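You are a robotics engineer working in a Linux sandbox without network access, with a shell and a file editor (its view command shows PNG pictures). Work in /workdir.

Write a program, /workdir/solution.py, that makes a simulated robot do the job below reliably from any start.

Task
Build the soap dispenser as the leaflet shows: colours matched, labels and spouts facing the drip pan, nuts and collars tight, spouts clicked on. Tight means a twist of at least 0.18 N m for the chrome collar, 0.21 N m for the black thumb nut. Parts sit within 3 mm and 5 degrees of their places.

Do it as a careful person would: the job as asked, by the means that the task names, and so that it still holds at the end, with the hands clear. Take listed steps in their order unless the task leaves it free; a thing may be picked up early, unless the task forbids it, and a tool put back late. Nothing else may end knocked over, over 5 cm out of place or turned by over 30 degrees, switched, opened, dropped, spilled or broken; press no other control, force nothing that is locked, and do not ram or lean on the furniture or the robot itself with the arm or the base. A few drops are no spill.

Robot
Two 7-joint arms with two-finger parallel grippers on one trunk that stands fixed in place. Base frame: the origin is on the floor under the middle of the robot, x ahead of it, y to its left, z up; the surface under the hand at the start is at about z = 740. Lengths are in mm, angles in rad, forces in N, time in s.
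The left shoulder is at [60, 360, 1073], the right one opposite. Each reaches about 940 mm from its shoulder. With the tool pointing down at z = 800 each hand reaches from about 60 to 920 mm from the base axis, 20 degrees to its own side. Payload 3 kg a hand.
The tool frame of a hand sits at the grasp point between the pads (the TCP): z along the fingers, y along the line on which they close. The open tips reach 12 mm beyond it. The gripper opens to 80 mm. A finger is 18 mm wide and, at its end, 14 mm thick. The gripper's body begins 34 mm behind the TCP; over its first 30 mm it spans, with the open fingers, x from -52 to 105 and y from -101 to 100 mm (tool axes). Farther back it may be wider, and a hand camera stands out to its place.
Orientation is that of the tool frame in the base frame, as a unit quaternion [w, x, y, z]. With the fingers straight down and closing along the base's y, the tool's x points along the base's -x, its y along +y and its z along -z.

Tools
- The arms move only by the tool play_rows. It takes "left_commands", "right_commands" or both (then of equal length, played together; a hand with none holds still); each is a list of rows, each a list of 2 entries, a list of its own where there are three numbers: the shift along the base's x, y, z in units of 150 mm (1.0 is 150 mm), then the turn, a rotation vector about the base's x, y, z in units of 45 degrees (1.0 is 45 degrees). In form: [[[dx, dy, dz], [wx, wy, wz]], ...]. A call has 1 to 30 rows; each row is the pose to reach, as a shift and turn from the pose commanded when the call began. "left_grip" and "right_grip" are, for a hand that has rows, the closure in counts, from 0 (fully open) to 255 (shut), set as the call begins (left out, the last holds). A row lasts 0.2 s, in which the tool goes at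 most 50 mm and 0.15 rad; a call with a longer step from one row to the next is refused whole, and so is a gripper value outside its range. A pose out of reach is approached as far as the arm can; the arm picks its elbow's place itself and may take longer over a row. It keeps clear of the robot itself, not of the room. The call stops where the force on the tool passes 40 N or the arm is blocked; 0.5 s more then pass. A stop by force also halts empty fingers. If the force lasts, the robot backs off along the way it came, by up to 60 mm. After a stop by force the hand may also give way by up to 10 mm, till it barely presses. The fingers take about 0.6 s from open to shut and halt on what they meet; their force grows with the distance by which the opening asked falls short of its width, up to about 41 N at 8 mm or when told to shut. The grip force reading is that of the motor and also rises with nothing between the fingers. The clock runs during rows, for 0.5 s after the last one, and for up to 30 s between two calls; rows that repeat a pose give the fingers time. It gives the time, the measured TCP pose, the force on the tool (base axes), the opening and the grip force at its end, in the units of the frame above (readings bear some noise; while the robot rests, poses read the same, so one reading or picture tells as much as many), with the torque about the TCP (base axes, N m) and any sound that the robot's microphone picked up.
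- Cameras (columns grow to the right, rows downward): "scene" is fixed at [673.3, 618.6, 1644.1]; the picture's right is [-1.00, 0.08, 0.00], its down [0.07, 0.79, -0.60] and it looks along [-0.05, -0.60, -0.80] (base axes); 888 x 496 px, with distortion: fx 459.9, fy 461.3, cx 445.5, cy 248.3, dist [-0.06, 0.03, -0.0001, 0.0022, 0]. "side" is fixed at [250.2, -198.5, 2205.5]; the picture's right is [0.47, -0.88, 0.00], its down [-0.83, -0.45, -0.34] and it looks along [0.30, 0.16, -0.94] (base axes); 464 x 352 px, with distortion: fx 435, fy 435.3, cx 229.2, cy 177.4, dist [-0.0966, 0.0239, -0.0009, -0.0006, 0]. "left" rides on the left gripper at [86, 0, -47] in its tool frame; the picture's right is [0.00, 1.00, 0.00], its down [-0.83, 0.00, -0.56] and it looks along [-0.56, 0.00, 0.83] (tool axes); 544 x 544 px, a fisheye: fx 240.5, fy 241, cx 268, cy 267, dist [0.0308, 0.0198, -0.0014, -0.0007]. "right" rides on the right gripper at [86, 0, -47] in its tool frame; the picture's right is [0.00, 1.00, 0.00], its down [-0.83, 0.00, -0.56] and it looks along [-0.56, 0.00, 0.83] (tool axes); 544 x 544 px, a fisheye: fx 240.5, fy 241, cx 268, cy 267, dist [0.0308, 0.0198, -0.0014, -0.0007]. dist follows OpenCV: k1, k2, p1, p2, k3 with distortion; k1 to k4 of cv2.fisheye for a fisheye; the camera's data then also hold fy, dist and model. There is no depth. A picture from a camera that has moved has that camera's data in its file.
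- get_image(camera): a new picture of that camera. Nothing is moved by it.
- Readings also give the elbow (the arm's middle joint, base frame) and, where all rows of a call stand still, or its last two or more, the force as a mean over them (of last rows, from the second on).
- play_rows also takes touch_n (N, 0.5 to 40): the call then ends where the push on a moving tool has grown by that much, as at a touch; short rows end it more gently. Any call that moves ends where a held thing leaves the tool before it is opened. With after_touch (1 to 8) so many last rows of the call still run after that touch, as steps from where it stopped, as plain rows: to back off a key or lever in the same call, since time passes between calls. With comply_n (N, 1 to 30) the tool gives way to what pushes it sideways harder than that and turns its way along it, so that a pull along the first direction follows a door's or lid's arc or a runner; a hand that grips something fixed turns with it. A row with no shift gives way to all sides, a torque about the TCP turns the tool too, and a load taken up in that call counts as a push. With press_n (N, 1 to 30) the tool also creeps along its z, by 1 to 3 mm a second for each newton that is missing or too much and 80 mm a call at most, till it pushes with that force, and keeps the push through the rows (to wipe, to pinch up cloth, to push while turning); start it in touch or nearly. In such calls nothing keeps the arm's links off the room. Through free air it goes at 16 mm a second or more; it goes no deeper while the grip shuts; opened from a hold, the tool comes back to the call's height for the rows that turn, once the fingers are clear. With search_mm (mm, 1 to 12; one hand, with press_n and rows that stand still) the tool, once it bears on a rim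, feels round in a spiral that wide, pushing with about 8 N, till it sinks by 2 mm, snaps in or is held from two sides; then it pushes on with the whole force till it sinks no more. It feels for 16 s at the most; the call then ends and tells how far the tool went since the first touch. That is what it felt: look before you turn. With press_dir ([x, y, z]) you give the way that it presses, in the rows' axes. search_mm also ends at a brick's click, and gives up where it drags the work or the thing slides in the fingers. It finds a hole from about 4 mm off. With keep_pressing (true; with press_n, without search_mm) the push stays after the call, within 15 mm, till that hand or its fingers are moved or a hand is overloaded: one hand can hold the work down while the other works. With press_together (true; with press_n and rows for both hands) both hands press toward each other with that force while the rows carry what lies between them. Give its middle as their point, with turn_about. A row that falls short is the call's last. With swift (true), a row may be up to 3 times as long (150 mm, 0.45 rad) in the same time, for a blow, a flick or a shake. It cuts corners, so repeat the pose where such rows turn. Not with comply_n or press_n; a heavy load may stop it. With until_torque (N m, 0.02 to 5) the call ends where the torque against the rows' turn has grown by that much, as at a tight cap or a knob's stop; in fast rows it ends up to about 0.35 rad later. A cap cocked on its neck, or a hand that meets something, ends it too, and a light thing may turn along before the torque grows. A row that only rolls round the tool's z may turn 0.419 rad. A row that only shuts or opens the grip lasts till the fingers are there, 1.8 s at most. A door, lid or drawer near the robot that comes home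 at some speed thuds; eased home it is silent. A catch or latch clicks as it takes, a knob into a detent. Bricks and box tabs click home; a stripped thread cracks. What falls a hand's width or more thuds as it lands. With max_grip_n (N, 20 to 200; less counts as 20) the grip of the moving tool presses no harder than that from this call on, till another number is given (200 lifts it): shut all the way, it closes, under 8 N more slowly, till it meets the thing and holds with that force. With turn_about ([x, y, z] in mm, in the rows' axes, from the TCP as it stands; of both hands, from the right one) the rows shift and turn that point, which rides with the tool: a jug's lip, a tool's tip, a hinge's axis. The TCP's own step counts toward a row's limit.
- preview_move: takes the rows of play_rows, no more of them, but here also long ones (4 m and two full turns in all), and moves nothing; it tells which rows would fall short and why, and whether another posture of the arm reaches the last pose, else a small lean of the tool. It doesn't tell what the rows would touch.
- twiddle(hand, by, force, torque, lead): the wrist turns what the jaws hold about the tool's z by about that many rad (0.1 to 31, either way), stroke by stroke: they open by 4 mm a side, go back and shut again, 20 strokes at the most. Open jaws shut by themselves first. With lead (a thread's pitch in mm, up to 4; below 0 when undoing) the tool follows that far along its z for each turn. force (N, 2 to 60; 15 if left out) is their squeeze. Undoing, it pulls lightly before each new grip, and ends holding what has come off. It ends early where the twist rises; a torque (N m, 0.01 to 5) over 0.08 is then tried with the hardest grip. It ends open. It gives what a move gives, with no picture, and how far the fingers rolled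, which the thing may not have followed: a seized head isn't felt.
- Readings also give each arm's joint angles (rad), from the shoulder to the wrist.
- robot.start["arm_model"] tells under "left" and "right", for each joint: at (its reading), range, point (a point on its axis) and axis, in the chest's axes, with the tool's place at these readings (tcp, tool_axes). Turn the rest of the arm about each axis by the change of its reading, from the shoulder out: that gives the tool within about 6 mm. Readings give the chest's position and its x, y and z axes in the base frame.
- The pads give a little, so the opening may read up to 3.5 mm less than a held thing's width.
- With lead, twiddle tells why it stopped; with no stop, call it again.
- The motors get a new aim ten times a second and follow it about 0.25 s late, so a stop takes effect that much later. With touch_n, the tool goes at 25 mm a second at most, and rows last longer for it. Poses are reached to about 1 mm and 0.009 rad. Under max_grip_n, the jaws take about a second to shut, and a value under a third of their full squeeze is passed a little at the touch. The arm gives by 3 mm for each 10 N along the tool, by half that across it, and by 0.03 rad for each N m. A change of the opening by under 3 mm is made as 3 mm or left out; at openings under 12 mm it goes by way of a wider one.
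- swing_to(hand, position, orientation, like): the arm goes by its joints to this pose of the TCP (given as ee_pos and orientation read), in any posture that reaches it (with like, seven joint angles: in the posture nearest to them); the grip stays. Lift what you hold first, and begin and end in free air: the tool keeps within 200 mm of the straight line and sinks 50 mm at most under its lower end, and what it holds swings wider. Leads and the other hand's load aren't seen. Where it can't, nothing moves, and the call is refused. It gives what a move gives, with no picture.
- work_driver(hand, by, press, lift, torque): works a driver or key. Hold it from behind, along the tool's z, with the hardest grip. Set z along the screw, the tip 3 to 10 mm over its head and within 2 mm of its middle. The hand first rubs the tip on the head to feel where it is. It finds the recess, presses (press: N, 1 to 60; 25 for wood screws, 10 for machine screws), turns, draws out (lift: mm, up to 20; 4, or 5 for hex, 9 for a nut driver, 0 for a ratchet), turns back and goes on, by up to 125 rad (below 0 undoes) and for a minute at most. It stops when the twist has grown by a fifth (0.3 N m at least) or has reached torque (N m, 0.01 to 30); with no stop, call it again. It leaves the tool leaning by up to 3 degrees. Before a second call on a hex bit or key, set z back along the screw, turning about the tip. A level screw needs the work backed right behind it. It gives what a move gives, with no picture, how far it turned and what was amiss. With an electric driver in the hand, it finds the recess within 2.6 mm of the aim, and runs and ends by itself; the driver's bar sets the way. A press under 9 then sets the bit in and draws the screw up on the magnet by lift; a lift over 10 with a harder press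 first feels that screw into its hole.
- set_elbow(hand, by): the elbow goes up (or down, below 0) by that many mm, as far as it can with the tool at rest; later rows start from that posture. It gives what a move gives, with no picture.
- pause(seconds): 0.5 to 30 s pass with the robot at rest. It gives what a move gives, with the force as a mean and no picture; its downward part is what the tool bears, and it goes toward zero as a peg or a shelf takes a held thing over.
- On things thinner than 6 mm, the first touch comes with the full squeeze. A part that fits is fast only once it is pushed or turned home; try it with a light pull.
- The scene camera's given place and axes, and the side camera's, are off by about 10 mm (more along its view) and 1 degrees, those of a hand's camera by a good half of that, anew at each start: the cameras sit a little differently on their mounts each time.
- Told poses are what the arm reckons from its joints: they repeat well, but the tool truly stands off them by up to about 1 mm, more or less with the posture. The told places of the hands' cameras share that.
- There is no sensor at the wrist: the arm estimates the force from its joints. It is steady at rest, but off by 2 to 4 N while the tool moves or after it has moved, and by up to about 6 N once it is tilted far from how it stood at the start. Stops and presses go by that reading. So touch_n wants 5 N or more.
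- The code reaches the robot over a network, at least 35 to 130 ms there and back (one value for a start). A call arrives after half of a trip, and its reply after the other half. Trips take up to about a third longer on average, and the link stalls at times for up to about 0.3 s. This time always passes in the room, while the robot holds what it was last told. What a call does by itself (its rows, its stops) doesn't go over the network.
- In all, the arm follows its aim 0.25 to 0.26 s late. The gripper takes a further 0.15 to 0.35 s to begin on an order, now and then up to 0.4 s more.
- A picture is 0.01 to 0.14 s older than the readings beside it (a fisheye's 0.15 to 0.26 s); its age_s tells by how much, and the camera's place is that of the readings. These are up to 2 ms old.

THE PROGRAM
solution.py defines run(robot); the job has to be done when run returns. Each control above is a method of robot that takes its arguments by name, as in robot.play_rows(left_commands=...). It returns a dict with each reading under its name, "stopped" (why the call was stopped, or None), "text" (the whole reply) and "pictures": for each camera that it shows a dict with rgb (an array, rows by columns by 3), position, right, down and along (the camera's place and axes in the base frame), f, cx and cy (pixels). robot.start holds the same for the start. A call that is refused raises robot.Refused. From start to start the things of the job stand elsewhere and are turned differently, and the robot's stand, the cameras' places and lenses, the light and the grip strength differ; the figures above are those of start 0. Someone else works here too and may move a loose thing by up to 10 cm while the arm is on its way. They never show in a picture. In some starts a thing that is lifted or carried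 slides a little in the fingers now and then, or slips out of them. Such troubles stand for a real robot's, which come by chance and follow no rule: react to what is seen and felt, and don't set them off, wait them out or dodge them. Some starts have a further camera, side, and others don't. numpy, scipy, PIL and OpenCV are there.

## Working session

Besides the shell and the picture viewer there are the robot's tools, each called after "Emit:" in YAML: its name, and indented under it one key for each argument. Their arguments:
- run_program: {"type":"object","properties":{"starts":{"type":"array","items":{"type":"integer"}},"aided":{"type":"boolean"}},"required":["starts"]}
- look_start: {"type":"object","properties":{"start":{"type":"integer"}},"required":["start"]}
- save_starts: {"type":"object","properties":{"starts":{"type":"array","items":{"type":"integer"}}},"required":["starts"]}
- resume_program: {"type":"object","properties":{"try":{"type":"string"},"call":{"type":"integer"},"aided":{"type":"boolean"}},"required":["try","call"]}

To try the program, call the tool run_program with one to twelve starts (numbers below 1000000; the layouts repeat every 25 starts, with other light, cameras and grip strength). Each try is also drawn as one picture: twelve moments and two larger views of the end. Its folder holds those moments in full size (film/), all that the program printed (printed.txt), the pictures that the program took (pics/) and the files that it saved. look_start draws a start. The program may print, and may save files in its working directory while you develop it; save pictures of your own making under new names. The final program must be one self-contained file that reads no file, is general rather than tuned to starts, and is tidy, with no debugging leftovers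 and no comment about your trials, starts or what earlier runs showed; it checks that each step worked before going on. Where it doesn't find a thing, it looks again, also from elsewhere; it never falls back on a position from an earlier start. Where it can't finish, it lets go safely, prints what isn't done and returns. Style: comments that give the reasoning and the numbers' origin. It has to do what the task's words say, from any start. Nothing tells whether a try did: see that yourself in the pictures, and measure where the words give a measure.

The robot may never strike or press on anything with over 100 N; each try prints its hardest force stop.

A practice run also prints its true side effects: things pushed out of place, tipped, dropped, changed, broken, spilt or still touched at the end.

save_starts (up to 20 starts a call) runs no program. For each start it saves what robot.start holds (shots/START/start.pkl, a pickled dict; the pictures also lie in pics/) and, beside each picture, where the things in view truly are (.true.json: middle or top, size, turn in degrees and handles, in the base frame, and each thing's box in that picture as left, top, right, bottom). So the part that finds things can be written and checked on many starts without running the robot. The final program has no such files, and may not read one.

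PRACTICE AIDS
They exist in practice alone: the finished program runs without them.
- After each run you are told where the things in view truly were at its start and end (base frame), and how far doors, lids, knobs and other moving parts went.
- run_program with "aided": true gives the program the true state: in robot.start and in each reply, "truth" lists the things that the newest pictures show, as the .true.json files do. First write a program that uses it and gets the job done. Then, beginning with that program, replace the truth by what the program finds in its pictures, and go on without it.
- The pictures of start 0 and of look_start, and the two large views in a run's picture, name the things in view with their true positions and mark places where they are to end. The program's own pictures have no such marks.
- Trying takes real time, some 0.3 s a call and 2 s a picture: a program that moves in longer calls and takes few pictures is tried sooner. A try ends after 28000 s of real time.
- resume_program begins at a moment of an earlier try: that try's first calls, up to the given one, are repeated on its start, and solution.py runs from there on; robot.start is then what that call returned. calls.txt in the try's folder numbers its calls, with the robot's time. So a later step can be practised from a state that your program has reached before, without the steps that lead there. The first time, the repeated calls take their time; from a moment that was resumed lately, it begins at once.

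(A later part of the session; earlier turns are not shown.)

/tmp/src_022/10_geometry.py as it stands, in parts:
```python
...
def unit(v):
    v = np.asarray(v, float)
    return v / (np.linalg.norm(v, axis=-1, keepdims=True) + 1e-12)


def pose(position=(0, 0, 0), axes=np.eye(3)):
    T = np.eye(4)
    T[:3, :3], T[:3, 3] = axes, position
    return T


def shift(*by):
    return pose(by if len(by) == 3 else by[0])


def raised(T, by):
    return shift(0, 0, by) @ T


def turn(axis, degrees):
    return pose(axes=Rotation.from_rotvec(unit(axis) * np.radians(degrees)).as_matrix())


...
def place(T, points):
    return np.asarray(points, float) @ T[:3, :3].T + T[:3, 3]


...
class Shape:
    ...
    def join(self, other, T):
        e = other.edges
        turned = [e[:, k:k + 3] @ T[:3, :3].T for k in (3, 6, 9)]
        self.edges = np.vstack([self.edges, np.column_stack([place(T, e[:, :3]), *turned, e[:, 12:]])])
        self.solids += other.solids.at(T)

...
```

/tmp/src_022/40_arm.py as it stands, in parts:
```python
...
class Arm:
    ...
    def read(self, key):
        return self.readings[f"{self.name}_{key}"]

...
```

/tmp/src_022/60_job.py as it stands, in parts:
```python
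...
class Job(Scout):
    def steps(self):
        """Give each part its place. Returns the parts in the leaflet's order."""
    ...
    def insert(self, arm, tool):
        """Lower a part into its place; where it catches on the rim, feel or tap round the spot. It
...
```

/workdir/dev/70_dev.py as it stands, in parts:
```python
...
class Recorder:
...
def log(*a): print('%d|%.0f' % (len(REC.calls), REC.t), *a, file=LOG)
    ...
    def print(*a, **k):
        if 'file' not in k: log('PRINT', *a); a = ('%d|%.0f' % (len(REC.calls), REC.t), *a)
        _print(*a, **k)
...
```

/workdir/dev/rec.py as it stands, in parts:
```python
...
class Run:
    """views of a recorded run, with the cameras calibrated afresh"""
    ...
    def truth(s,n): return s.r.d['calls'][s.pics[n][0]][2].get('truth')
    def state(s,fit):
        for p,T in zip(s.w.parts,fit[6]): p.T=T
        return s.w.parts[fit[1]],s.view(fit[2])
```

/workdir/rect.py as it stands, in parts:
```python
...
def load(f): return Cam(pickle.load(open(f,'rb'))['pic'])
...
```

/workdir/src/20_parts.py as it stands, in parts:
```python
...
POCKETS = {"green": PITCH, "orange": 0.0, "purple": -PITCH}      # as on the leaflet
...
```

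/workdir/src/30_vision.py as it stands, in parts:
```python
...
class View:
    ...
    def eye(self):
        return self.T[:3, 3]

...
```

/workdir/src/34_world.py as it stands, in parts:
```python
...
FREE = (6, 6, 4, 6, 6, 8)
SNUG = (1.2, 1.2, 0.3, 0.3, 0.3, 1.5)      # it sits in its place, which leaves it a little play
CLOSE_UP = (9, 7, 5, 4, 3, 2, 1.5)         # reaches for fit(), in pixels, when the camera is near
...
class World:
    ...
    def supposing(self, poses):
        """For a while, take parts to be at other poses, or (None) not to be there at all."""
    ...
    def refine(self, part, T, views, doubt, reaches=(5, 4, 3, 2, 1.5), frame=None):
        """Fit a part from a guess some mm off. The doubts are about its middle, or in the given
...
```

```bash
cd /workdir && cat dev/q5.py; cat dev/q3.py; cat dev/rec.py; cat dev/70_dev.py
```

```text
exec(open('/workdir/dev/rec.py').read())
cases=[c for c in pickle.load(open('/tmp/cases_pan.pkl','rb')) if c['kind']==sys.argv[1]]
w=World()
for c in cases:
    w.mat.T=c['mat']
    for p,T in zip(w.parts,c['poses']): p.T=T
    p=getattr(w,c['kind']); S=c['seat']; vs=c['views']; t0=time.time()
    e0,T0=w.refine(p,S,vs,SNUG)
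    G=[S]+[raised(about(place(S,p.kind.middle),turn(ax,sg*dg)),2.3)@shift(0,0,0)@S for ax,dg in ((X,1.4),(Y,5.5)) for sg in (1,-1)]
    G=[shift(0,dy,0)@g for g in G for dy in (0,-3,3)]
    e,T=max((w.refine(p,g,vs,FREE) for g in G),key=lambda r:r[0])
    up=(place(T,p.kind.skin)-place(S,p.kind.skin))[:,2]; tr=np.array(c['tr']['centre'])
    print(c['run'],c['n'],c['old'],'true',(tr-place(S,p.kind.middle)).round(1),'t',c['tr']['tilt'],'| e0 %.2f'%e0,'e %.2f'%e,'err',(tr-place(T,p.kind.middle)).round(1),'up %.1f %.1f %.1f'%(up.min(),up.mean(),up.max()),'%.1fs'%(time.time()-t0))
# collect pan / grid close-up sets with truth
import re; exec(open('/workdir/dev/rec.py').read())
cases=[]
for f in sorted(glob.glob('runs/022_*/log.txt')):
    L=open(f).read().split('\n'); R=Run(f.split('/')[1]); w=R.w; R.job.steps()
    for i,l in enumerate(L):
        if 'PERCHED' in l and 'base confirm' in L[i-4]:
            kind=l.split()[2]; n=int(L[i-1].split()[-1]); g=[g for g in R.fits if g[2]==n and g[0]=='verify'][0]; p,_=R.state(g)
            tr=[t for t in R.truth(n) if kind in t['name']][0]
            cases.append(dict(run=f[5:-8],n=n,kind=kind,seat=g[3],poses=g[6],mat=w.mat.T,views=[R.view(k) for k in (n-2,n-1,n)],tr=tr,old=l.split()[-1]))
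pickle.dump(cases,open('/tmp/cases_pan.pkl','wb')); print(len(cases)); print(cases[0]['tr'])
import os; os.chdir('/workdir')
exec(open('/workdir/dev/env.py').read().replace('[1-5]*','[1-6]*'))
class Replay:
    """gives the recorded replies in order"""
    class Refused(Exception): pass
    def __init__(s,name):
        s.d=pickle.load(open(glob.glob(f'runs/{name}/rec.pkl')[0],'rb')); s.start=s.d['start']; s.k=0
    def reply(s,k):
        r=s.d['calls'][k][2]
        if isinstance(r,dict) and r.get('pictures'): r=dict(r,pictures={c:dict(p,rgb=cv2.imdecode(p['rgb'],1)) for c,p in r['pictures'].items()})
        return r
    def __getattr__(s,name):
        def call(**k):
            while s.d['calls'][s.k][0]!=name: s.k+=1
            s.k+=1; return s.reply(s.k-1)
        return call
class Run:
    """views of a recorded run, with the cameras calibrated afresh"""
    def __init__(s,name):
        s.r=r=Replay(name); s.job=j=Job(r); s.w=j.world; s.fits=r.d['fits']; s.pics=[]; rd=dict(r.start); s.cache={}
        for k,(n,kw,q) in enumerate(r.d['calls']):
            if n=='get_image': s.pics.append((k,kw['camera'],dict(rd)))
            elif isinstance(q,dict): rd.update(q)
        f=f'runs/{name}/cal.pkl'
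        if os.path.exists(f) and not os.environ.get('RECAL'):
            cams,s.w.mat.T,s.base=pickle.load(open(f,'rb'))
            for a,c in zip(j.arms,cams): a.camera.__dict__.update(c)
        else:
            j.search_table=lambda v:None; j.travel=lambda *a,**k:None; cnt=itertools.count()
            j.look=lambda arm,T=None,gap=None:s.view(next(cnt)); j.begin(); s.base=s.w.base.T
            pickle.dump(([a.camera.__dict__ for a in j.arms],s.w.mat.T,s.base),open(f,'wb'))
    def view(s,n):
        if n not in s.cache:
            k,h,rd=s.pics[n]; s.job.readings.update(rd); arm=s.job.arms[h=='right']; s.cache[n]=arm.view=View(s.r.reply(k)['pictures'][h],arm.camera,arm.told,arm.gap)
        return s.cache[n]
    def truth(s,n): return s.r.d['calls'][s.pics[n][0]][2].get('truth')
    def state(s,fit):
        for p,T in zip(s.w.parts,fit[6]): p.T=T
        return s.w.parts[fit[1]],s.view(fit[2])


# ---- development only
import pickle, sys, time, traceback
LOG = open('log.txt', 'w', buffering=1)
class Recorder:
    def __init__(s, robot): s.r, s.start, s.Refused, s.calls, s.truth, s.t, s.npic = robot, robot.start, robot.Refused, [], [], 0, 0
    def __getattr__(s, name):
        def call(**k):
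            if s.t > LIMIT: raise RuntimeError('time limit')
            try: r = getattr(s.r, name)(**k)
            except s.Refused as e: s.calls.append((name, k, str(e))); log('REFUSED', str(e)[:200]); raise
            q = dict(r); s.t = r.get('t', s.t)
            if q.get('pictures'):
                q['pictures'] = {c: dict(p, rgb=cv2.imencode('.png', p['rgb'], [cv2.IMWRITE_PNG_COMPRESSION, 1])[1]) for c, p in q['pictures'].items()}; s.npic += 1
            if r.get('truth') and name == 'get_image': s.truth = r['truth']
            s.calls.append((name, k, q)); return r
        return call
REC, LIMIT = None, 2800
def log(*a): print('%d|%.0f' % (len(REC.calls), REC.t), *a, file=LOG)
def f1(v): return ','.join('%.1f' % x for x in np.ravel(v))
def short(p): return ((p.tone or '')[:1] if p.tone in POCKETS else '') + p.kind.name
def terr(p, T):
    m = place(T, p.kind.middle); c = [np.array(t['centre']) - m for t in REC.truth if p.kind.name in t['name'] and (p.tone not in POCKETS or p.tone in t['name'])]
    return 'tru ' + f1(min(c, key=np.linalg.norm)) if c else ''
def wrap_(cls, name, after=None, before=None):
    f = getattr(cls, name)
    def g(*a, **k):
        caller = sys._getframe(1).f_code.co_name; b = before(caller, *a, **k) if before else None
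        r = f(*a, **k)
        if after: after(caller, b, r, *a, **k)
        return r
    setattr(cls, name, g)
def a_refine(caller, b, r, w, p, T, views, doubt, *a, **k):
    if caller not in ('refine_resting', 'caught', 'refine_swivelled', '<dictcomp>'):
        log('  fit', caller, short(p), 'e%.2f' % r[0], 'd', f1(place(r[1], p.kind.middle) - place(T, p.kind.middle)), 'r', f1(np.degrees(rotation_vector(r[1] @ inverse(T)))), terr(p, r[1]), 'pic', REC.npic - 1)
        FITS.append((caller, w.parts.index(p), REC.npic - 1, T, r[1], r[0], [q.T for q in w.parts]))
FITS = []
wrap_(World, 'refine', a_refine)
wrap_(World, 'refine_swivelled', lambda c, b, r, w, p, T, most, *a: a_refine(c, b, r, w, p, T, *a))
wrap_(World, 'refine_perched', lambda c, b, r, w, p, v: log('PERCHED', short(p), r is not None))
def a_play(caller, b, r, arm, poses, gap=None, **k):
    d = arm.pose[:3, 3] - poses[-1][:3, 3]
    log('   ', arm.name[0], caller, len(poses), f1(arm.pose[:3, 3]), 'd', f1(d), 'a%.1f' % apart(arm.pose, poses[-1])[1], 'F', f1(arm.read('wrist_force')), 'Mz%.2f' % arm.read('ft_torque')[2], 'j%.3f' % arm.read('joint angles')[6], 'q' + f1(np.take(arm.read('joint angles'), (0, 1, 2, 4))), 'g%.1f/%.0f' % (arm.gap, arm.read('finger_force')), (r or '')[15:75], arm.heard[b:])
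wrap_(Arm, 'play', a_play, lambda c, arm, *a, **k: len(arm.heard))
def a_plan(caller, b, m, P, p, goal, aside=False, away=()):
    lean = lambda T: angle_between(T[:3, 2], -Z)
    log('PLAN', short(p), f1(p.middle), 't%.0f' % angle_between(p.T[:3, 2], Z), 'aside' * bool(aside), 'None' if m is None else '%s lean %.0f>%.0f w%.0f/%.0f %s cost %.1f' % (m.arm.name, lean(m.start @ m.grasp), lean(m.to @ m.grasp), m.width, m.opening, 'final' if m.final else 'to ' + f1(m.to[:2, 3]), m.cost))
wrap_(Planner, 'plan', a_plan)
def b_search(caller, w, parts, *a): return list(parts), time.process_time()
def a_search(caller, b, r, w, parts, views, *a):
    log('SEARCH', caller, '%.0fs' % (time.process_time() - b[1]), '; '.join(short(p) + (' None' if p.T is None else ' %s t%.0f e%.2f %s' % (f1(p.middle), angle_between(p.T[:3, 2], Z), w.evidence(p, p.T, w.best_views(p, p.T, views)), terr(p, p.T) if len(b[0]) < 5 else '')) for p in b[0]))
wrap_(World, 'search', a_search, b_search)
wrap_(World, 'find_mat', lambda c, b, r, w, v: log('MAT %.2f' % r, f1(w.mat.T[:2, 3]), heading(w.mat.T[:3, 0])))
wrap_(World, 'find_label', lambda c, b, r, w, f, v: log('LABEL', short(f), 'ok' if f.faces is None else f1(f.faces * 10)))
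wrap_(World, 'witness', lambda c, b, r, w, p, *a: c != 'evidence' and log('  witness', short(p), f1(r)))
wrap_(World, 'refine_base', lambda c, b, r, w, v: log('  base', c, 'e%.2f' % r[0], 'd', f1(r[1][:2, 3] - w.base.T[:2, 3]), 'r%.2f' % heading((r[1] @ inverse(w.base.T))[:3, 0]), f1(r[1][:2, 3]), 'pic', REC.npic - 1))
wrap_(World, 'label_shares', lambda c, b, r, w, p, v: c == 'verify' and log('  label', short(p), f1(r * 10)))
wrap_(Planner, 'push', lambda c, b, r, P, arm, p: log('PUSH', short(p), f1(p.middle), r and f1(r[1][:2, 3] - r[0][:2, 3])))
wrap_(Arm, 'raise_elbow', lambda c, b, r, arm: log('ELBOW', arm.name, '%.2f>%.2f' % (b, arm.skew), arm.readings['stopped']), lambda c, arm: arm.skew)
wrap_(Arm, 'straighten', lambda c, b, r, arm: log('STRAIGHTEN', arm.name, f1(arm.read('joint angles')), arm.readings['stopped']))
for n in ('measure_hosts', 'tighten', 'review', 'inspect', 'look_for_label', 'let_go', 'survey', 'make_room', 'point'):
    if hasattr(Job, n): wrap_(Job, n, None, lambda c, j, *a, n=n, **k: log(n.upper(), short(a[0]) if a and isinstance(a[0], Part) else ''))
wrap_(Job, 'stroke', lambda c, b, r, *a: log("TWIST %.0f %d" % r if r else 'TWIST none'))
_run, _print = run, print
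def run(robot):
    global REC, print
    REC = Recorder(robot); t0 = time.time()
    def print(*a, **k):
        if 'file' not in k: log('PRINT', *a); a = ('%d|%.0f' % (len(REC.calls), REC.t), *a)
        _print(*a, **k)
    try: _run(REC)
    except Exception: _print(traceback.format_exc()[-900:]); log(traceback.format_exc())
    finally:
        _print('t %.0f calls %d pics %d wall %.0f cpu %.0f' % (REC.t, len(REC.calls), REC.npic, time.time() - t0, time.process_time()))
        pickle.dump(dict(start=dict(robot.start), calls=REC.calls, fits=FITS), open('rec.pkl', 'wb'))
```

```bash
cd /workdir && cat src/30_vision.py
```

```text
# --------------------------------------------------------------------------------------------
# Seeing: pictures of the hand cameras, and fitting models to the edges in them.
# --------------------------------------------------------------------------------------------

# Hue (degrees), how far from it still counts, and the least saturation.
HUES = {"teal": (178, 24, 0.16), "orange": (28, 13, 0.36), "green": (128, 27, 0.22), "purple": (272, 35, 0.2)}
TONES = [*HUES, "black"]


def sample(image, uv):
    uv = np.asarray(uv, np.float32)
    return cv2.remap(image, uv[..., 0], uv[..., 1], cv2.INTER_LINEAR)


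class Camera:
    """What is learnt about a hand's camera: how it sits on its mount, how far its arm stands off
    the told poses, and its colour cast."""

    def __init__(self):
        self.nominal, self.mount, self.drift, self.whites = None, np.eye(4), np.eye(4), []

    def balance(self, rgb):
        """Scale the colours so that the table, the largest pale thing in view, is a neutral 180."""
        pixels = rgb[::6, ::6].reshape(-1, 3).astype(np.float32)
        pale = pixels[pixels.min(1) > np.percentile(pixels.min(1), 88)]
        if len(self.whites) < 9:                                 # close-ups show too little table
            self.whites.append(np.median(pale, axis=0))
        return rgb * (180 / np.median(self.whites, axis=0)).astype(np.float32)


class View:
    """One picture of a fisheye camera."""

    def __init__(self, picture, camera, tool, gap):
        # The camera is rigid with the tool, so its place follows from the tool's: the fingers and
        # what they hold then always stand at the same place in the picture.
        if camera.nominal is None:
            axes = Rotation.from_matrix(np.transpose([picture[k] for k in ("right", "down", "along")]))
            camera.nominal = inverse(tool) @ pose(picture["position"], axes.as_matrix())
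        self.told, self.camera = tool @ camera.nominal, camera
        self.focal, self.centre = np.array([picture["f"], picture["fy"]]), np.array([picture["cx"], picture["cy"]])
        self.dist = [*picture["dist"][::-1], 1]
        self.tool, self.hand = tool, hand_solids(gap).only(slice(0, 5)).at(tool)
        self.image = cv2.GaussianBlur(camera.balance(picture["rgb"]), (0, 0), 0.6)
        # Most of a picture is smooth, so the median step between pixels is the grain.
        middle = self.image[100:300, 100:440]
        self.grain = max(float(np.median(np.linalg.norm(np.diff(middle, axis=0), axis=-1))), 1.5)
        hue, saturation, value = cv2.split(cv2.cvtColor(cv2.GaussianBlur(self.image, (0, 0), 0.8), cv2.COLOR_RGB2HSV))
        tones = [np.clip((spread - np.abs(wrap(hue - middle))) / 8 + 0.5, 0, 1)
                 * np.clip((saturation - least) / 0.1 + 0.5, 0, 1) * np.clip(value / 15 - 1, 0, 1)
                 for middle, spread, least in HUES.values()]
        tones.append(np.clip((85 - value) / 25, 0, 1) * np.clip((0.35 - saturation) / 0.1, 0, 1))
        self.tones = {name: (255 * t).astype(np.uint8) for name, t in zip(TONES, tones)}

    def moved(self, tool):
        """The same camera with its open hand at another pose, to tell what it would see there."""
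        view = copy.copy(self)
        view.told, view.hand = tool @ self.camera.nominal, hand_solids(80).only(slice(0, 5)).at(tool)
        return view

    @property
    def T(self):
        return self.camera.drift @ self.told @ self.camera.mount

    @property
    def eye(self):
        return self.T[:3, 3]

    def project(self, points):
        c = place(inverse(self.T), points)
        r = np.hypot(c[..., 0], c[..., 1]) + 1e-9
        angle = np.arctan2(r, c[..., 2])
        scale = angle * np.polyval(self.dist, np.minimum(angle, 1.6) ** 2) / r
        return c[..., :2] * scale[..., None] * self.focal + self.centre

    def rays(self, uv):
        """Sight lines in the camera's own axes."""
        q = (uv - self.centre) / self.focal
        angle = bent = np.linalg.norm(q, axis=-1, keepdims=True) + 1e-12
        for _ in range(6):
            angle = bent / np.polyval(self.dist, angle ** 2)
        return np.concatenate([q * np.sin(angle) / bent, np.cos(angle)], -1)

    def sees(self, points, margin=1.5):
        """Which points lie inside the picture's circle and are not behind the hand."""
        uv = self.project(points)
        size = np.array(self.image.shape[1::-1])
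        inside = (np.linalg.norm(uv - self.centre, axis=-1) < 1.18 * self.focal[0]) & ((uv > 5) & (uv < size - 6)).all(-1)
        inside[inside] = ~self.hand.hide(points[inside], self.eye, margin)
        return inside

    def contour(self, shape, T, others):
        """The shape's visible edge points, with their pixels, directions there and outward normals.
        The other solids may hide it; None says that nothing does, not even the hand."""
        points, tangent, outward, outline, _ = shape.contour(T, self.eye)
        keep = np.ones(len(points), bool)
        if others is not None:
            keep = self.sees(points)
            keep[keep] = ~(shape.solids.at(T) + others).hide(points[keep], self.eye)
        points, uv = points[keep], self.project(points[keep])
        along = self.project(points + 0.3 * tangent[keep]) - uv
        # An edge seen end on has many points in few pixels: they count for less.
        weight = np.minimum(np.linalg.norm(along, axis=1) / 0.3, 1)
        along = unit(along)
        across = np.stack([-along[:, 1], along[:, 0]], 1)
        across[((self.project(points + 0.3 * outward[keep]) - uv) * across).sum(1) < 0] *= -1
        return points, uv, along, across, outline[keep], weight

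    def match(self, shape, T, others, reach, tone=None):
        """Look across each model edge for an edge in the picture, within reach (pixels).

        Returns the model points, the planes through the eye and the edges found (as normals in
        the camera's axes), and weights. With a tone, only edges where that tone ends count.
        """
        points, uv, along, across, outline, weight = self.contour(shape, T, others)
        if not len(points):
            return points, points, weight
        steps = np.arange(-reach - 1, reach + 1.01, 0.5)
        image = self.image if tone is None else self.tones[tone]
        profile = sum(sample(image, uv[:, None] + across[:, None] * steps[:, None] + k * along[:, None])
                      .astype(np.float32) for k in (-1.5, 0, 1.5)) / 3
        fall = profile[:, :-2] - profile[:, 2:]
        slope = np.linalg.norm(fall, axis=-1) / self.grain if tone is None else fall * outline[:, None] / 8
        peak = (slope[:, 1:-1] >= slope[:, 2:]) & (slope[:, 1:-1] > slope[:, :-2]) & (slope[:, 1:-1] > 1.5)
        merit = peak * np.clip(slope[:, 1:-1], 0, 16) ** 0.7 * np.exp(-0.5 * (steps[2:-2] / (0.6 * reach)) ** 2)
        i = np.flatnonzero(peak.any(1))
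        j = merit[i].argmax(1) + 1
        before, at, after = slope[i, j - 1], slope[i, j], slope[i, j + 1]
        found = uv[i] + across[i] * (steps[j + 1] + 0.25 * (before - after) / (before - 2 * at + after - 1e-6))[:, None]
        planes = unit(np.cross(self.rays(found), self.rays(found + 0.5 * along[i])))
        return points[i], planes, weight[i] * np.minimum(at / 6, 1)

    def residuals(self, points, planes):
        """Pixels between model points and the edges found, and how these change with a small
        screw motion of the points in the base frame, and of the camera in its own."""
        local = place(inverse(self.T), points)
        normal = planes * self.focal[0] / np.linalg.norm(local, axis=1, keepdims=True)
        world = normal @ self.T[:3, :3].T
        return (local * normal).sum(1), np.hstack([world, np.cross(points, world)]), -np.hstack([normal, np.cross(local, normal)])

    def evidence(self, shape, T, others, tone=None):
        """How well the picture bears the shape out: (sum of agreement, sum of weights).

        An edge that runs the model's way counts up to +1, one across it -1, so that clutter gives 0.
        """
        points, uv, along, across, outline, weight = self.contour(shape, T, others)
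        if not len(points):
            return 0.0, 0.0
        spots = uv[:, None] + across[:, None] * np.array([-0.6, 0, 0.6])[:, None]
        a, b = (((sample(self.image, spots + 0.7 * d[:, None]) - sample(self.image, spots - 0.7 * d[:, None])) ** 2)
                .sum(-1).mean(-1) for d in (across, along))
        agreement = (a - b) / (a + b + (4 * self.grain) ** 2)
        if tone:
            inside = sample(self.tones[tone], uv[:, None] + across[:, None] * np.array([-2.5, -1.2, 2.0])[:, None]) / 255
            agreement *= np.where(outline, inside[:, :2].max(1), inside.max(1))
        weight = weight * (200 / np.linalg.norm(points - self.eye, axis=1)) ** 2
        return float(agreement @ weight), float(weight.sum())


def robust_step(residual, slopes, weight, prior, offset, scale):
    """The step that best removes the residuals, with outliers set aside and a prior held to."""
    step = np.zeros(len(offset))
    for _ in range(5):
        w = weight / (1 + ((residual + slopes @ step) / scale) ** 2) ** 2
        step = -np.linalg.solve(slopes.T @ (slopes * w[:, None]) + prior, slopes.T @ (w * residual) + prior @ offset)
    return step


def lever(frame):
    """Turns a small screw motion in the frame's axes, about its origin, into one in the base frame."""
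    R, p = frame[:3, :3], frame[:3, 3]
    return np.block([[R, np.cross(p, R.T).T], [np.zeros((3, 3)), R]])


def stiffness(doubt):
    """The prior for doubts given in mm and degrees."""
    return np.diag(1 / np.r_[doubt[:3], np.radians(doubt[3:])] ** 2)


def fit(shape, T, views, others, doubt, frame=None, reaches=(5, 4, 3, 2, 1.5), tone=None):
    """Refine a pose. The doubt in it is given along and about the axes of the frame."""
    frame = shift(T[:3, 3]) if frame is None else frame
    moved = np.eye(4)
    for reach in reaches:
        now = frame @ moved @ inverse(frame) @ T
        rows = []
        for view in views:
            points, planes, weight = view.match(shape, now, others, reach, tone)
            residual, slopes, _ = view.residuals(points, planes)
            rows.append((residual, slopes @ lever(frame), weight))
        moved = screw(robust_step(*map(np.concatenate, zip(*rows)), stiffness(doubt), unscrew(moved), 0.3 * reach)) @ moved
    return frame @ moved @ inverse(frame) @ T


def calibrate(views, things, others, reaches, tone=None, mounts=True):
    """Fit the cameras' mounts and the arms' drifts together with the places of things that lie flat."""
    cameras = list({view.camera: None for view in views})
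    n, m = len(things), len(cameras)
    # The task puts a hand's camera about 6 mm and half a degree off, and the tool 1 mm.
    doubts = ([(50, 50, 1e-3, 1e-3, 1e-3, 20)] * n + [(3, 3, 3, 0.3, 0.3, 0.3)] * m
              + [(0.3, 0.3, 0.3, 0.02, 0.02, 0.02)] * m)
    prior = np.diag(np.concatenate([np.diag(stiffness(d)) for d in doubts]))
    middle = shift(things[0].T[:3, 3])
    for reach in reaches:
        rows = []
        for (k, thing), view in itertools.product(enumerate(things), views):
            points, planes, weight = view.match(thing.shape, thing.T, others(thing), reach, tone)
            residual, by_motion, by_mount = view.residuals(points, planes)
            slopes, c = np.zeros((len(points), n + 2 * m, 6)), cameras.index(view.camera)
            slopes[:, k] = by_motion @ lever(shift(thing.T[:3, 3]))
            slopes[:, n + c], slopes[:, n + m + c] = by_mount * mounts, -by_motion @ lever(middle)
            rows.append((residual, slopes.reshape(-1, 6 * len(doubts)), weight))
        so_far = ([np.zeros(6)] * n + [unscrew(c.mount) * mounts for c in cameras]
                  + [unscrew(inverse(middle) @ c.drift @ middle) for c in cameras])
        steps = robust_step(*map(np.concatenate, zip(*rows)), prior, np.concatenate(so_far), 0.3 * reach)
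        steps = [screw(step) for step in steps.reshape(-1, 6)]
        for thing, step in zip(things, steps):
            thing.T = about(thing.T[:3, 3], step) @ thing.T
        for c, camera in enumerate(cameras):
            camera.mount = camera.mount @ steps[n + c]
            camera.drift = about(middle[:3, 3], steps[n + m + c]) @ camera.drift


def centre_on_pads(camera, views):
    """Correct a camera's place by its view of the pads, which the arm's own errors don't touch."""
    shifts = []
    for view in views:
        if view.camera is camera:
            tool = camera.drift @ view.tool
            seen = fit(pads_shape(), tool, [view], None, (3, 3, 3, 1e-3, 1e-3, 1e-3), reaches=(8, 6, 4, 3, 2))
            shifts.append((tool - seen)[:3, 3] @ view.T[:3, :3])
    camera.mount = camera.mount @ shift(np.median(shifts, axis=0))
```

```bash
cd /workdir && cat > /tmp/e1.py <<'EOF'
import sys; sys.path.insert(0,'dev'); from sub import sub
sub(34, '''        """The pose of the pan or the grid if it is caught on the rim round its place, else None.
        One end is then some 5 mm up, and its middle half of that."""
        evidence, T = max((self.refine(part, raised(part.seat, up), views, FREE) for up in (0, 3)), key=lambda result: result[0])
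        up = place(T, part.kind.middle)[2] - place(part.seat, part.kind.middle)[2]
        return T if evidence > part.kind.seen and up > 1.7 else None
''', '''        """The pose of the pan or the grid if it is caught on the rim round its place, else None.
        It has then slid towards one end, which is some 5 mm up, and its middle is half of that."""
        guesses = [np.eye(4)] + [shift(0, end * y, 2.3) @ turn(X, end * 1.4) for end in (1, -1) for y in range(0, 19, 3)]
        evidence, T = max((self.refine(part, part.seat @ guess, views, FREE) for guess in guesses), key=lambda result: result[0])
        up = place(T, part.kind.middle)[2] - place(part.seat, part.kind.middle)[2]
        return T if evidence > max(part.kind.seen, self.refine(part, part.seat, views, SNUG)[0] + 0.04) and up > 1.4 else None
''')
EOF
python /tmp/e1.py; cat > dev/q6.py <<'EOF'
exec(open('/workdir/dev/rec.py').read())
cases=[c for c in pickle.load(open('/tmp/cases_pan.pkl','rb')) if c['kind']==sys.argv[1]]
w=World()
for c in cases:
    w.mat.T=c['mat']
    for p,T in zip(w.parts,c['poses']): p.T=T
    p=getattr(w,c['kind']); S=c['seat']; vs=c['views']; t0=time.time()
    e0,T0=w.refine(p,S,vs,SNUG)
    guesses = [np.eye(4)] + [shift(0, end * y, 2.3) @ turn(X, end * 1.4) for end in (1, -1) for y in range(0, 19, 3)]
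    e,T=max((w.refine(p,S@g,vs,FREE) for g in guesses),key=lambda r:r[0])
    up=(place(T,p.kind.skin)-place(S,p.kind.skin))[:,2]; tr=np.array(c['tr']['centre'])
    print(c['run'],c['n'],c['old'],'true',(tr-place(S,p.kind.middle)).round(1),'t',c['tr']['tilt'],'| e0 %.2f'%e0,'e %.2f'%e,'err',(tr-place(T,p.kind.middle)).round(1),'up %.1f'%(place(T,p.kind.middle)-place(S,p.kind.middle))[2],'%.1fs'%(time.time()-t0))
EOF
python dev/q6.py pan; python dev/q6.py grid
```

```text
022_start0 23 True true [1.  1.8 1.4] t 2 | e0 0.78 e 0.87 err [ 0.6 -0.  -1.8] up 3.2 0.9s
022_start0 29 False true [ 1.  -0.2 -0.6] t 0 | e0 0.89 e 0.89 err [-0.1 -0.6 -0.7] up 0.1 0.9s
022_start10 23 False true [-0.7 -0.3 -0.6] t 0 | e0 0.87 e 0.87 err [-0.9  0.1 -0.1] up -0.4 0.9s
022_start12 23 True true [-0.3 13.4  2.3] t 2 | e0 0.60 e 0.84 err [-1.  -0.2 -0.1] up 2.4 0.9s
022_start12 29 True true [ 0.7 12.4  2.3] t 2 | e0 0.58 e 0.84 err [ 0.1 -1.  -0.4] up 2.7 0.9s
022_start12 35 True true [-0.3 14.4  2.3] t 2 | e0 0.61 e 0.83 err [-0.6 -0.  -0.4] up 2.7 0.9s
022_start12 41 True true [-0.3 14.4  2.3] t 2 | e0 0.60 e 0.84 err [-0.8 -0.1 -0.2] up 2.5 0.9s
022_start12 47 True true [ 0.9 15.   2.3] t 2 | e0 0.60 e 0.85 err [-0.2  0.2 -0.2] up 2.5 0.9s
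022_start12 53 True true [-0.1 16.   2.3] t 2 | e0 0.61 e 0.83 err [-0.5 -0.2 -0.2] up 2.5 0.8s
022_start12 59 False true [ 1.9 20.   2.3] t 2 | e0 0.43 e 0.55 err [ 2.2  2.5 -0.2] up 2.4 0.9s
022_start12 77 True true [-0.4 10.4  2.2] t 2 | e0 0.54 e 0.81 err [-0.7 -0.6 -0.3] up 2.5 1.0s
022_start12 83 False true [ 0.3 10.   2.1] t 2 | e0 0.59 e 0.81 err [-0.8  2.1 -0.1] up 2.3 1.0s
022_start12 96 True true [0.1 4.7 2. ] t 2 | e0 0.65 e 0.83 err [-0.2 -0.6 -0.4] up 2.4 1.0s
022_start12 102 True true [1.1 3.7 2. ] t 2 | e0 0.69 e 0.80 err [-0.1  1.8 -0.1] up 2.1 0.9s
022_start12 116 False true [ 0.2 -0.3 -1. ] t 0 | e0 0.87 e 0.87 err [-0.7 -0.6 -0.8] up -0.2 0.9s
022_start13 23 False true [ 2.  -1.5  1.4] t 2 | e0 0.73 e 0.76 err [ 2.4 -0.6 -1.5] up 2.9 0.9s
022_start15 23 False true [ 0.4  0.5 -0.6] t 0 | e0 0.84 e 0.84 err [ 0.1 -0.3 -0.8] up 0.2 0.9s
022_start18 23 False true [ 0.2  0.1 -0.5] t 0 | e0 0.89 e 0.90 err [ 0.1 -0.3 -0.4] up -0.1 0.9s
022_start21 23 False true [-0.7  1.3 -0.6] t 0 | e0 0.86 e 0.89 err [-0.3 -0.2 -0.6] up 0.0 0.9s
022_start22 23 False true [ 0.1  1.3 -0.6] t 0 | e0 0.91 e 0.91 err [-0.1  0.4 -0.2] up -0.3 0.9s
022_start23 23 False true [-0.  -0.7 -0.6] t 0 | e0 0.92 e 0.93 err [-0.1 -0.4 -1. ] up 0.4 0.8s
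022_start4 23 False true [ 0.7  0.6 -0.6] t 0 | e0 0.90 e 0.90 err [-0.1  0.5 -0.7] up 0.1 0.8s
022_start7 23 False true [-0.1  0.4 -0.6] t 0 | e0 0.90 e 0.90 err [-0.4 -0.4 -0.5] up -0.1 0.9s
022_start9 23 False true [ 0.5 -0.2 -0.6] t 0 | e0 0.91 e 0.91 err [-0.2 -0.1 -0.2] up -0.4 0.8s
022_start0 35 False true [ 0.9  0.  -0.1] t 0 | e0 0.64 e 0.64 err [ 0.6 -0.2 -0.7] up 0.6 1.8s
022_start10 34 False true [ 0.3  0.9 -0. ] t 0 | e0 0.67 e 0.67 err [-0.3 -0.9 -0.5] up 0.5 1.8s
022_start12 122 False true [-0.7  0.5 -0.3] t 0 | e0 0.67 e 0.67 err [-0.  -0.2 -0.2] up -0.1 1.9s
022_start13 34 True true [0.7 0.2 2.2] t 2 | e0 0.55 e 0.72 err [ 0.6 -0.1 -0.8] up 3.0 1.8s
022_start13 40 True true [ 0.6 -0.1  2.2] t 2 | e0 0.55 e 0.71 err [-0.2  0.1 -0.8] up 3.0 1.7s
022_start13 46 True true [-0.2  0.3  3.2] t 2 | e0 0.50 e 0.70 err [ 0.3  0.5 -0.1] up 3.2 1.8s
022_start13 52 True true [-1.3  0.3  2.2] t 2 | e0 0.47 e 0.72 err [-0.1  0.4 -0.6] up 2.8 1.7s
022_start13 58 True true [0.  0.4 2.2] t 2 | e0 0.52 e 0.69 err [ 0.4  0.6 -0.9] up 3.0 1.6s
022_start13 64 True true [ 0.1 -1.1  3.2] t 2 | e0 0.56 e 0.71 err [-0.1  0.1  0.1] up 3.1 1.7s
022_start13 70 True true [-0.9 -1.1  3.2] t 2 | e0 0.52 e 0.70 err [-0.1  0.3  0.3] up 2.8 1.7s
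022_start13 76 True true [ 1.1 -0.3  2.2] t 2 | e0 0.56 e 0.71 err [ 0.5 -0.3 -0.6] up 2.8 1.7s
022_start15 33 False true [ 1.7  0.7 -0.4] t 0 | e0 0.63 e 0.63 err [ 0.9 -0.4 -0.2] up -0.3 1.7s
022_start18 29 False true [ 0.9  0.2 -0.3] t 0 | e0 0.67 e 0.67 err [ 0.5 -0.  -0.3] up 0.0 1.8s
022_start21 29 False true [-0.5  0.1  0.4] t 0 | e0 0.63 e 0.62 err [-0.4 -0.5 -0.1] up 0.5 1.8s
022_start22 29 False true [-0.3 -0.3  0.1] t 0 | e0 0.69 e 0.68 err [-0.6 -0.2 -0.3] up 0.4 1.8s
022_start23 29 False true [-1.  -0.3 -0. ] t 0 | e0 0.74 e 0.74 err [-0.8  0.1 -0.3] up 0.3 1.8s
022_start4 29 False true [ 0.1  0.8 -0.2] t 0 | e0 0.67 e 0.67 err [-0.4  0.1 -0.1] up -0.1 1.8s
022_start7 29 False true [-0.5  0.9 -0.2] t 0 | e0 0.69 e 0.69 err [-0.3 -0.6 -0.3] up 0.1 1.9s
022_start9 29 False true [-0.3 -0.4  0.1] t 0 | e0 0.68 e 0.68 err [-0.2 -0.2 -0.3] up 0.4 1.8s
```

```bash
cd /workdir && cat > /tmp/e1.py <<'EOF'
import sys; sys.path.insert(0,'dev'); from sub import sub
sub(34, '''        evidence, T = max((self.refine(part, part.seat @ guess, views, FREE) for guess in guesses), key=lambda result: result[0])
        up = place(T, part.kind.middle)[2] - place(part.seat, part.kind.middle)[2]
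        return T if evidence > max(part.kind.seen, self.refine(part, part.seat, views, SNUG)[0] + 0.04) and up > 1.4 else None
''','''        evidence, T = max((self.refine(part, part.seat @ guess, views, FREE) for guess in guesses), key=lambda result: result[0])
        up = place(T, part.kind.middle)[2] - place(part.seat, part.kind.middle)[2]
        return T if evidence > 0.8 * part.kind.seen and up > 1.4 else None
''')
EOF
python /tmp/e1.py; cat > dev/h1.py <<'EOF'
# collect in-hand cases (one view each) with truth
exec(open('/workdir/dev/rec.py').read())
cases=[]
for f in sorted(glob.glob('runs/022_*/log.txt')):
    R=Run(f.split('/')[1]); w=R.w; R.job.steps()
    for g in R.fits:
        if g[0]=='check_hold':
            p,v=R.state(g); m=place(g[3],p.kind.middle)
            c=[t for t in R.truth(g[2]) or [] if p.kind.name in t['name'] and (p.tone not in POCKETS or p.tone in t['name'])]
            tr=min(c,key=lambda t:np.linalg.norm(t['centre']-m)) if c else None
            if tr and np.linalg.norm(tr['centre']-m)>40: tr=None
            k,h,rd=R.pics[g[2]]; arm=R.job.arms[h=='right']
            cases.append(dict(run=f[5:-8],n=g[2],call=k,part=g[1],T=g[3],old=(g[5],g[4]),poses=g[6],mat=w.mat.T,view=v,tr=tr,tool=arm.camera.drift@v.tool,gap=rd[h+'_finger_gap']))
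pickle.dump(cases,open('/tmp/cases_hold.pkl','wb')); print(len(cases))
EOF
time python dev/h1.py; ls -la /tmp/cases_hold.pkl
```

```text
318
-rw-r--r-- 1 agent agent 1600854535 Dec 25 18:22 /tmp/cases_hold.pkl
real	0m17.129s
user	0m13.132s
sys	0m3.384s
```

```bash
cd /workdir && cat > dev/h2.py <<'EOF'
exec(open('/workdir/dev/rec.py').read())
cases=pickle.load(open('/tmp/cases_hold.pkl','rb'))
w=World(); out=[]
for c in cases:
    w.mat.T=c['mat']
    for p,T in zip(w.parts,c['poses']): p.T=T
    p=w.parts[c['part']]; T=c['T']; v=c['view']; tool=c['tool']
    closing = tool[:3, 1]
    axes = np.transpose([unit(np.cross(closing, Z)), closing, unit(np.cross(np.cross(closing, Z), closing))])
    args=([v], (0.7, 0.3, 4, 0.3, 5, 0.5), CLOSE_UP, pose(tool[:3, 3], axes))
    res=[w.refine(p,raised(T,-dz),*args) for dz in (0,5,10,15)]
    with w.supposing({p:T}): e0=w.evidence(p,T,[v])
    b=int(np.argmax([r[0] for r in res])); m=lambda T:place(T,p.kind.middle)
    tr=None if c['tr'] is None else np.array(c['tr']['centre'])
    dz=(m(res[b][1])-m(res[0][1]))[2]
    out.append((p.kind.name,res[b][0]-res[0][0],dz))
    if abs(dz)>1.5 or (tr is not None and np.linalg.norm(tr-m(T))>3):
        print(c['run'],c['call'],p.name,'e0 %.2f'%e0,' '.join('%.2f(%.1f)'%(r[0],(m(r[1])-m(T))[2]) for r in res),'true',None if tr is None else (tr-m(T)).round(1))
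EOF
time python dev/h2.py
```

```text
022_start10 235 orange flask e0 0.14 0.21(-0.0) 0.23(-5.4) 0.37(-7.9) 0.54(-12.9) true [ -0.9  -0.  -14.4]
022_start10 278 orange flask e0 0.16 0.21(-0.2) 0.25(-5.5) 0.29(-9.3) 0.68(-14.3) true [ -0.1  -1.5 -14.4]
022_start10 317 purple flask e0 0.20 0.26(-0.0) 0.27(-4.8) 0.70(-12.1) 0.70(-12.1) true [ -0.3  -1.1 -13.1]
022_start10 360 purple flask e0 0.12 0.23(-0.5) 0.30(-6.4) 0.60(-12.0) 0.62(-12.1) true [ -0.7  -1.9 -12.8]
022_start12 77 pan e0 0.42 0.44(0.7) 0.37(-0.3) 0.31(-11.3) 0.29(-14.5) true [ 0.4 11.9 -0.8]
022_start12 101 pan e0 0.42 0.41(0.4) 0.22(-3.9) 0.26(-11.1) 0.16(-12.9) true [-0.8 14.3 -0.8]
022_start12 125 pan e0 0.55 0.55(1.4) 0.66(2.3) 0.55(-4.5) 0.58(-14.9) true [ 0.4 13.2 -0.5]
022_start12 150 pan e0 0.52 0.55(0.8) 0.41(-4.6) 0.41(-11.1) 0.41(-13.8) true [-0.8 13.3  0.2]
022_start12 176 pan e0 0.40 0.39(0.6) 0.35(0.0) 0.28(-10.7) 0.26(-15.1) true [-0.5 16.  -1.3]
022_start12 203 pan e0 0.21 0.16(1.2) 0.13(-0.9) 0.12(-11.2) 0.11(-11.9) true [ 0.2 17.3 -0.8]
022_start12 315 pan e0 0.19 0.14(1.1) 0.13(-0.2) 0.07(-10.6) 0.08(-12.1) true [-0.3 18.2 -1.3]
022_start12 341 pan e0 0.41 0.37(-0.0) 0.24(-0.7) 0.30(-11.4) 0.29(-12.0) true [-0.8 11.2 -1.6]
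022_start12 440 pan e0 0.34 0.47(-0.9) 0.49(-1.3) 0.39(-12.7) 0.41(-13.7) true [-0.3  5.8 -2. ]
022_start12 463 pan e0 0.66 0.80(1.0) 0.81(0.8) 0.75(-3.1) 0.70(-14.0) true [ 0.1  3.3 -0.4]
022_start12 489 pan e0 0.44 0.79(-3.3) 0.79(-3.7) 0.47(-8.0) 0.57(-16.1) true [-0.3 -0.6 -4. ]
022_start12 1235 purple spout e0 0.47 0.41(0.7) 0.48(-1.4) 0.42(-3.0) 0.42(-13.1) true None
022_start15 150 orange tile e0 0.16 0.88(-2.1) 0.19(-5.3) 0.22(-9.8) 0.18(-14.8) true [ 1.8  0.4 -3.4]
022_start15 172 purple tile e0 0.82 0.81(0.7) 0.81(-5.6) 0.38(-3.2) 0.08(-16.8) true [0.4 0.4 0.1]
022_start15 191 bar e0 0.17 0.37(-2.9) 0.66(-6.3) 0.65(-6.5) 0.28(-11.8) true [ 0.2  0.4 -5. ]
022_start21 170 green flask e0 0.21 0.28(-0.5) 0.45(-4.9) 0.26(-9.7) 0.26(-9.8) true [-1.4  0.2 -5.4]
022_start22 155 purple tile e0 0.10 0.30(-1.3) 0.41(-3.2) 0.10(-10.1) 0.16(-17.4) true [ 0.6  0.3 -3. ]
022_start22 198 orange flask e0 0.23 0.22(-1.8) 0.30(-5.4) 0.50(-11.2) 0.40(-15.3) true [ -0.    0.1 -12.8]
022_start22 241 orange flask e0 0.28 0.34(1.9) 0.39(-7.6) 0.54(-11.6) 0.66(-12.4) true [  1.    0.1 -12.8]
022_start22 407 nut e0 0.07 0.12(0.8) 0.75(-3.7) -0.00(-10.3) 0.19(-15.6) true None
022_start4 422 bar e0 0.11 0.22(1.2) 0.21(-4.6) 0.31(-9.5) 0.33(-13.0) true None
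022_start4 465 bar e0 0.09 0.20(1.0) 0.29(-3.7) 0.26(-9.3) 0.02(-15.1) true None
022_start4 961 orange spout e0 0.10 0.22(-1.6) 0.38(-4.5) 0.23(-9.0) 0.05(-13.4) true [ 0.1 -0.9 -6.9]
real	0m28.981s
user	0m26.162s
sys	0m2.256s
```

```bash
cd /workdir && grep -v '^[0-9|]*     [lr] ' runs/022_start4/log.txt | awk -F'|' '$1>=330 && $1<=560' | grep -v witness | grep -v ELBOW | cut -c1-220 | head -70
```

```text
335|686 LET_GO 
337|689   fit check_hold bar e0.67 d 0.0,-0.0,0.3 r 0.8,0.0,0.1 tru -0.1,-71.8,-2.3 pic 77
341|695 MEASURE_HOSTS bar
350|712   base measure_hosts e0.57 d 0.2,0.5 r-0.15 783.5,-60.0 pic 81
350|712 PRINT bar: it does not go in
350|712 LET_GO 
350|712 PLAN bar 634.5,-253.6,750.5 t0  right lean 0>0 w42/56 final cost 4.5
353|720   fit approach bar e0.69 d 0.2,0.7,0.0 r -0.0,0.0,0.1 tru -0.7,-72.1,-0.5 pic 82
359|730   fit check_hold bar e0.65 d -0.0,-0.6,1.1 r -0.2,0.0,-0.1 tru -0.4,-71.6,-1.7 pic 83
359|730   base check_host e0.48 d -0.3,-1.0 r-0.02 783.2,-61.0 pic 83
400|781 LET_GO 
402|785   fit check_hold bar e0.69 d 0.1,-0.1,0.0 r 0.7,-0.0,-0.0 tru 1.0,-71.3,-1.9 pic 84
406|790 MEASURE_HOSTS bar
414|807   base measure_hosts e0.59 d 0.1,0.2 r0.11 783.6,-59.8 pic 88
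414|807 PRINT bar: it does not go in
414|807 LET_GO 
414|807 PLAN bar 634.6,-252.4,750.5 t0  right lean 21>21 w42/56 final cost 5.7
417|815   fit approach bar e0.71 d 0.8,-0.0,0.0 r -0.0,0.0,-0.3 tru -0.4,-72.5,-0.6 pic 89
423|824   fit check_hold bar e0.22 d -0.2,0.1,1.2 r 0.7,0.1,-0.2 tru 0.4,-71.4,-10.9 pic 90
423|824   base check_host e0.35 d -0.2,-0.9 r-0.62 783.4,-60.8 pic 90
464|876 LET_GO 
466|879   fit check_hold bar e0.20 d -0.1,-0.1,1.0 r 0.2,0.0,0.1 tru -0.5,-71.8,-7.1 pic 91
470|885 MEASURE_HOSTS bar
478|902   base measure_hosts e0.60 d -0.2,0.0 r-0.02 783.5,-59.8 pic 95
478|902 PRINT bar: it does not go in
478|902 LET_GO 
478|902 PLAN bar 635.5,-252.5,750.6 t0  right lean 0>0 w42/56 final cost 5.4
482|914   fit approach bar e0.44 d -0.4,-0.1,0.0 r -0.0,0.0,0.0 tru -0.1,-72.4,-0.6 pic 96
482|914 INSPECT bar
489|931 SEARCH inspect 2s bar 634.9,-324.5,750.6 t0 e0.73 tru 0.1,-0.5,-0.6
489|931 PLAN bar 634.9,-324.5,750.6 t0  right lean 0>0 w42/56 final cost 8.5
491|937   fit approach bar e0.76 d 0.1,0.0,0.1 r -0.0,-0.0,-0.0 tru -0.1,-0.5,-0.8 pic 100
497|947   fit check_hold bar e0.70 d 0.0,-0.6,0.8 r -0.0,-0.0,-0.0 tru 0.1,0.3,-0.8 pic 101
497|947   base check_host e0.49 d 0.3,-1.1 r-0.13 783.7,-61.0 pic 101
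503|955   fit verify bar e0.67 d 0.7,-0.0,0.1 r 0.1,-0.0,0.0 tru -0.6,-0.2,-0.2 pic 102
503|955 PLAN nut 717.1,362.9,748.1 t0  left lean 0>0 w27/43 final cost 0.2
506|962   fit approach nut e0.73 d 0.4,0.1,0.0 r -0.0,-0.0,0.0  pic 103
512|973   fit check_hold nut e0.71 d -0.1,-0.0,0.6 r 0.0,0.1,-0.0  pic 104
512|973   base check_host e0.67 d -0.6,-0.5 r-0.04 782.8,-60.3 pic 104
519|982   fit verify nut e0.60 d -2.2,-0.5,-0.2 r 0.0,0.0,-0.0  pic 105
519|982 TIGHTEN nut
525|994 TWIST 240 0
529|1002 TWIST 241 0
535|1013 TWIST 102 1
538|1018 TWIST 138 0
543|1028 TWIST 240 0
547|1037 TWIST 241 0
551|1046 TWIST 241 0
555|1055 TWIST 240 0
559|1064 TWIST 240 0
```

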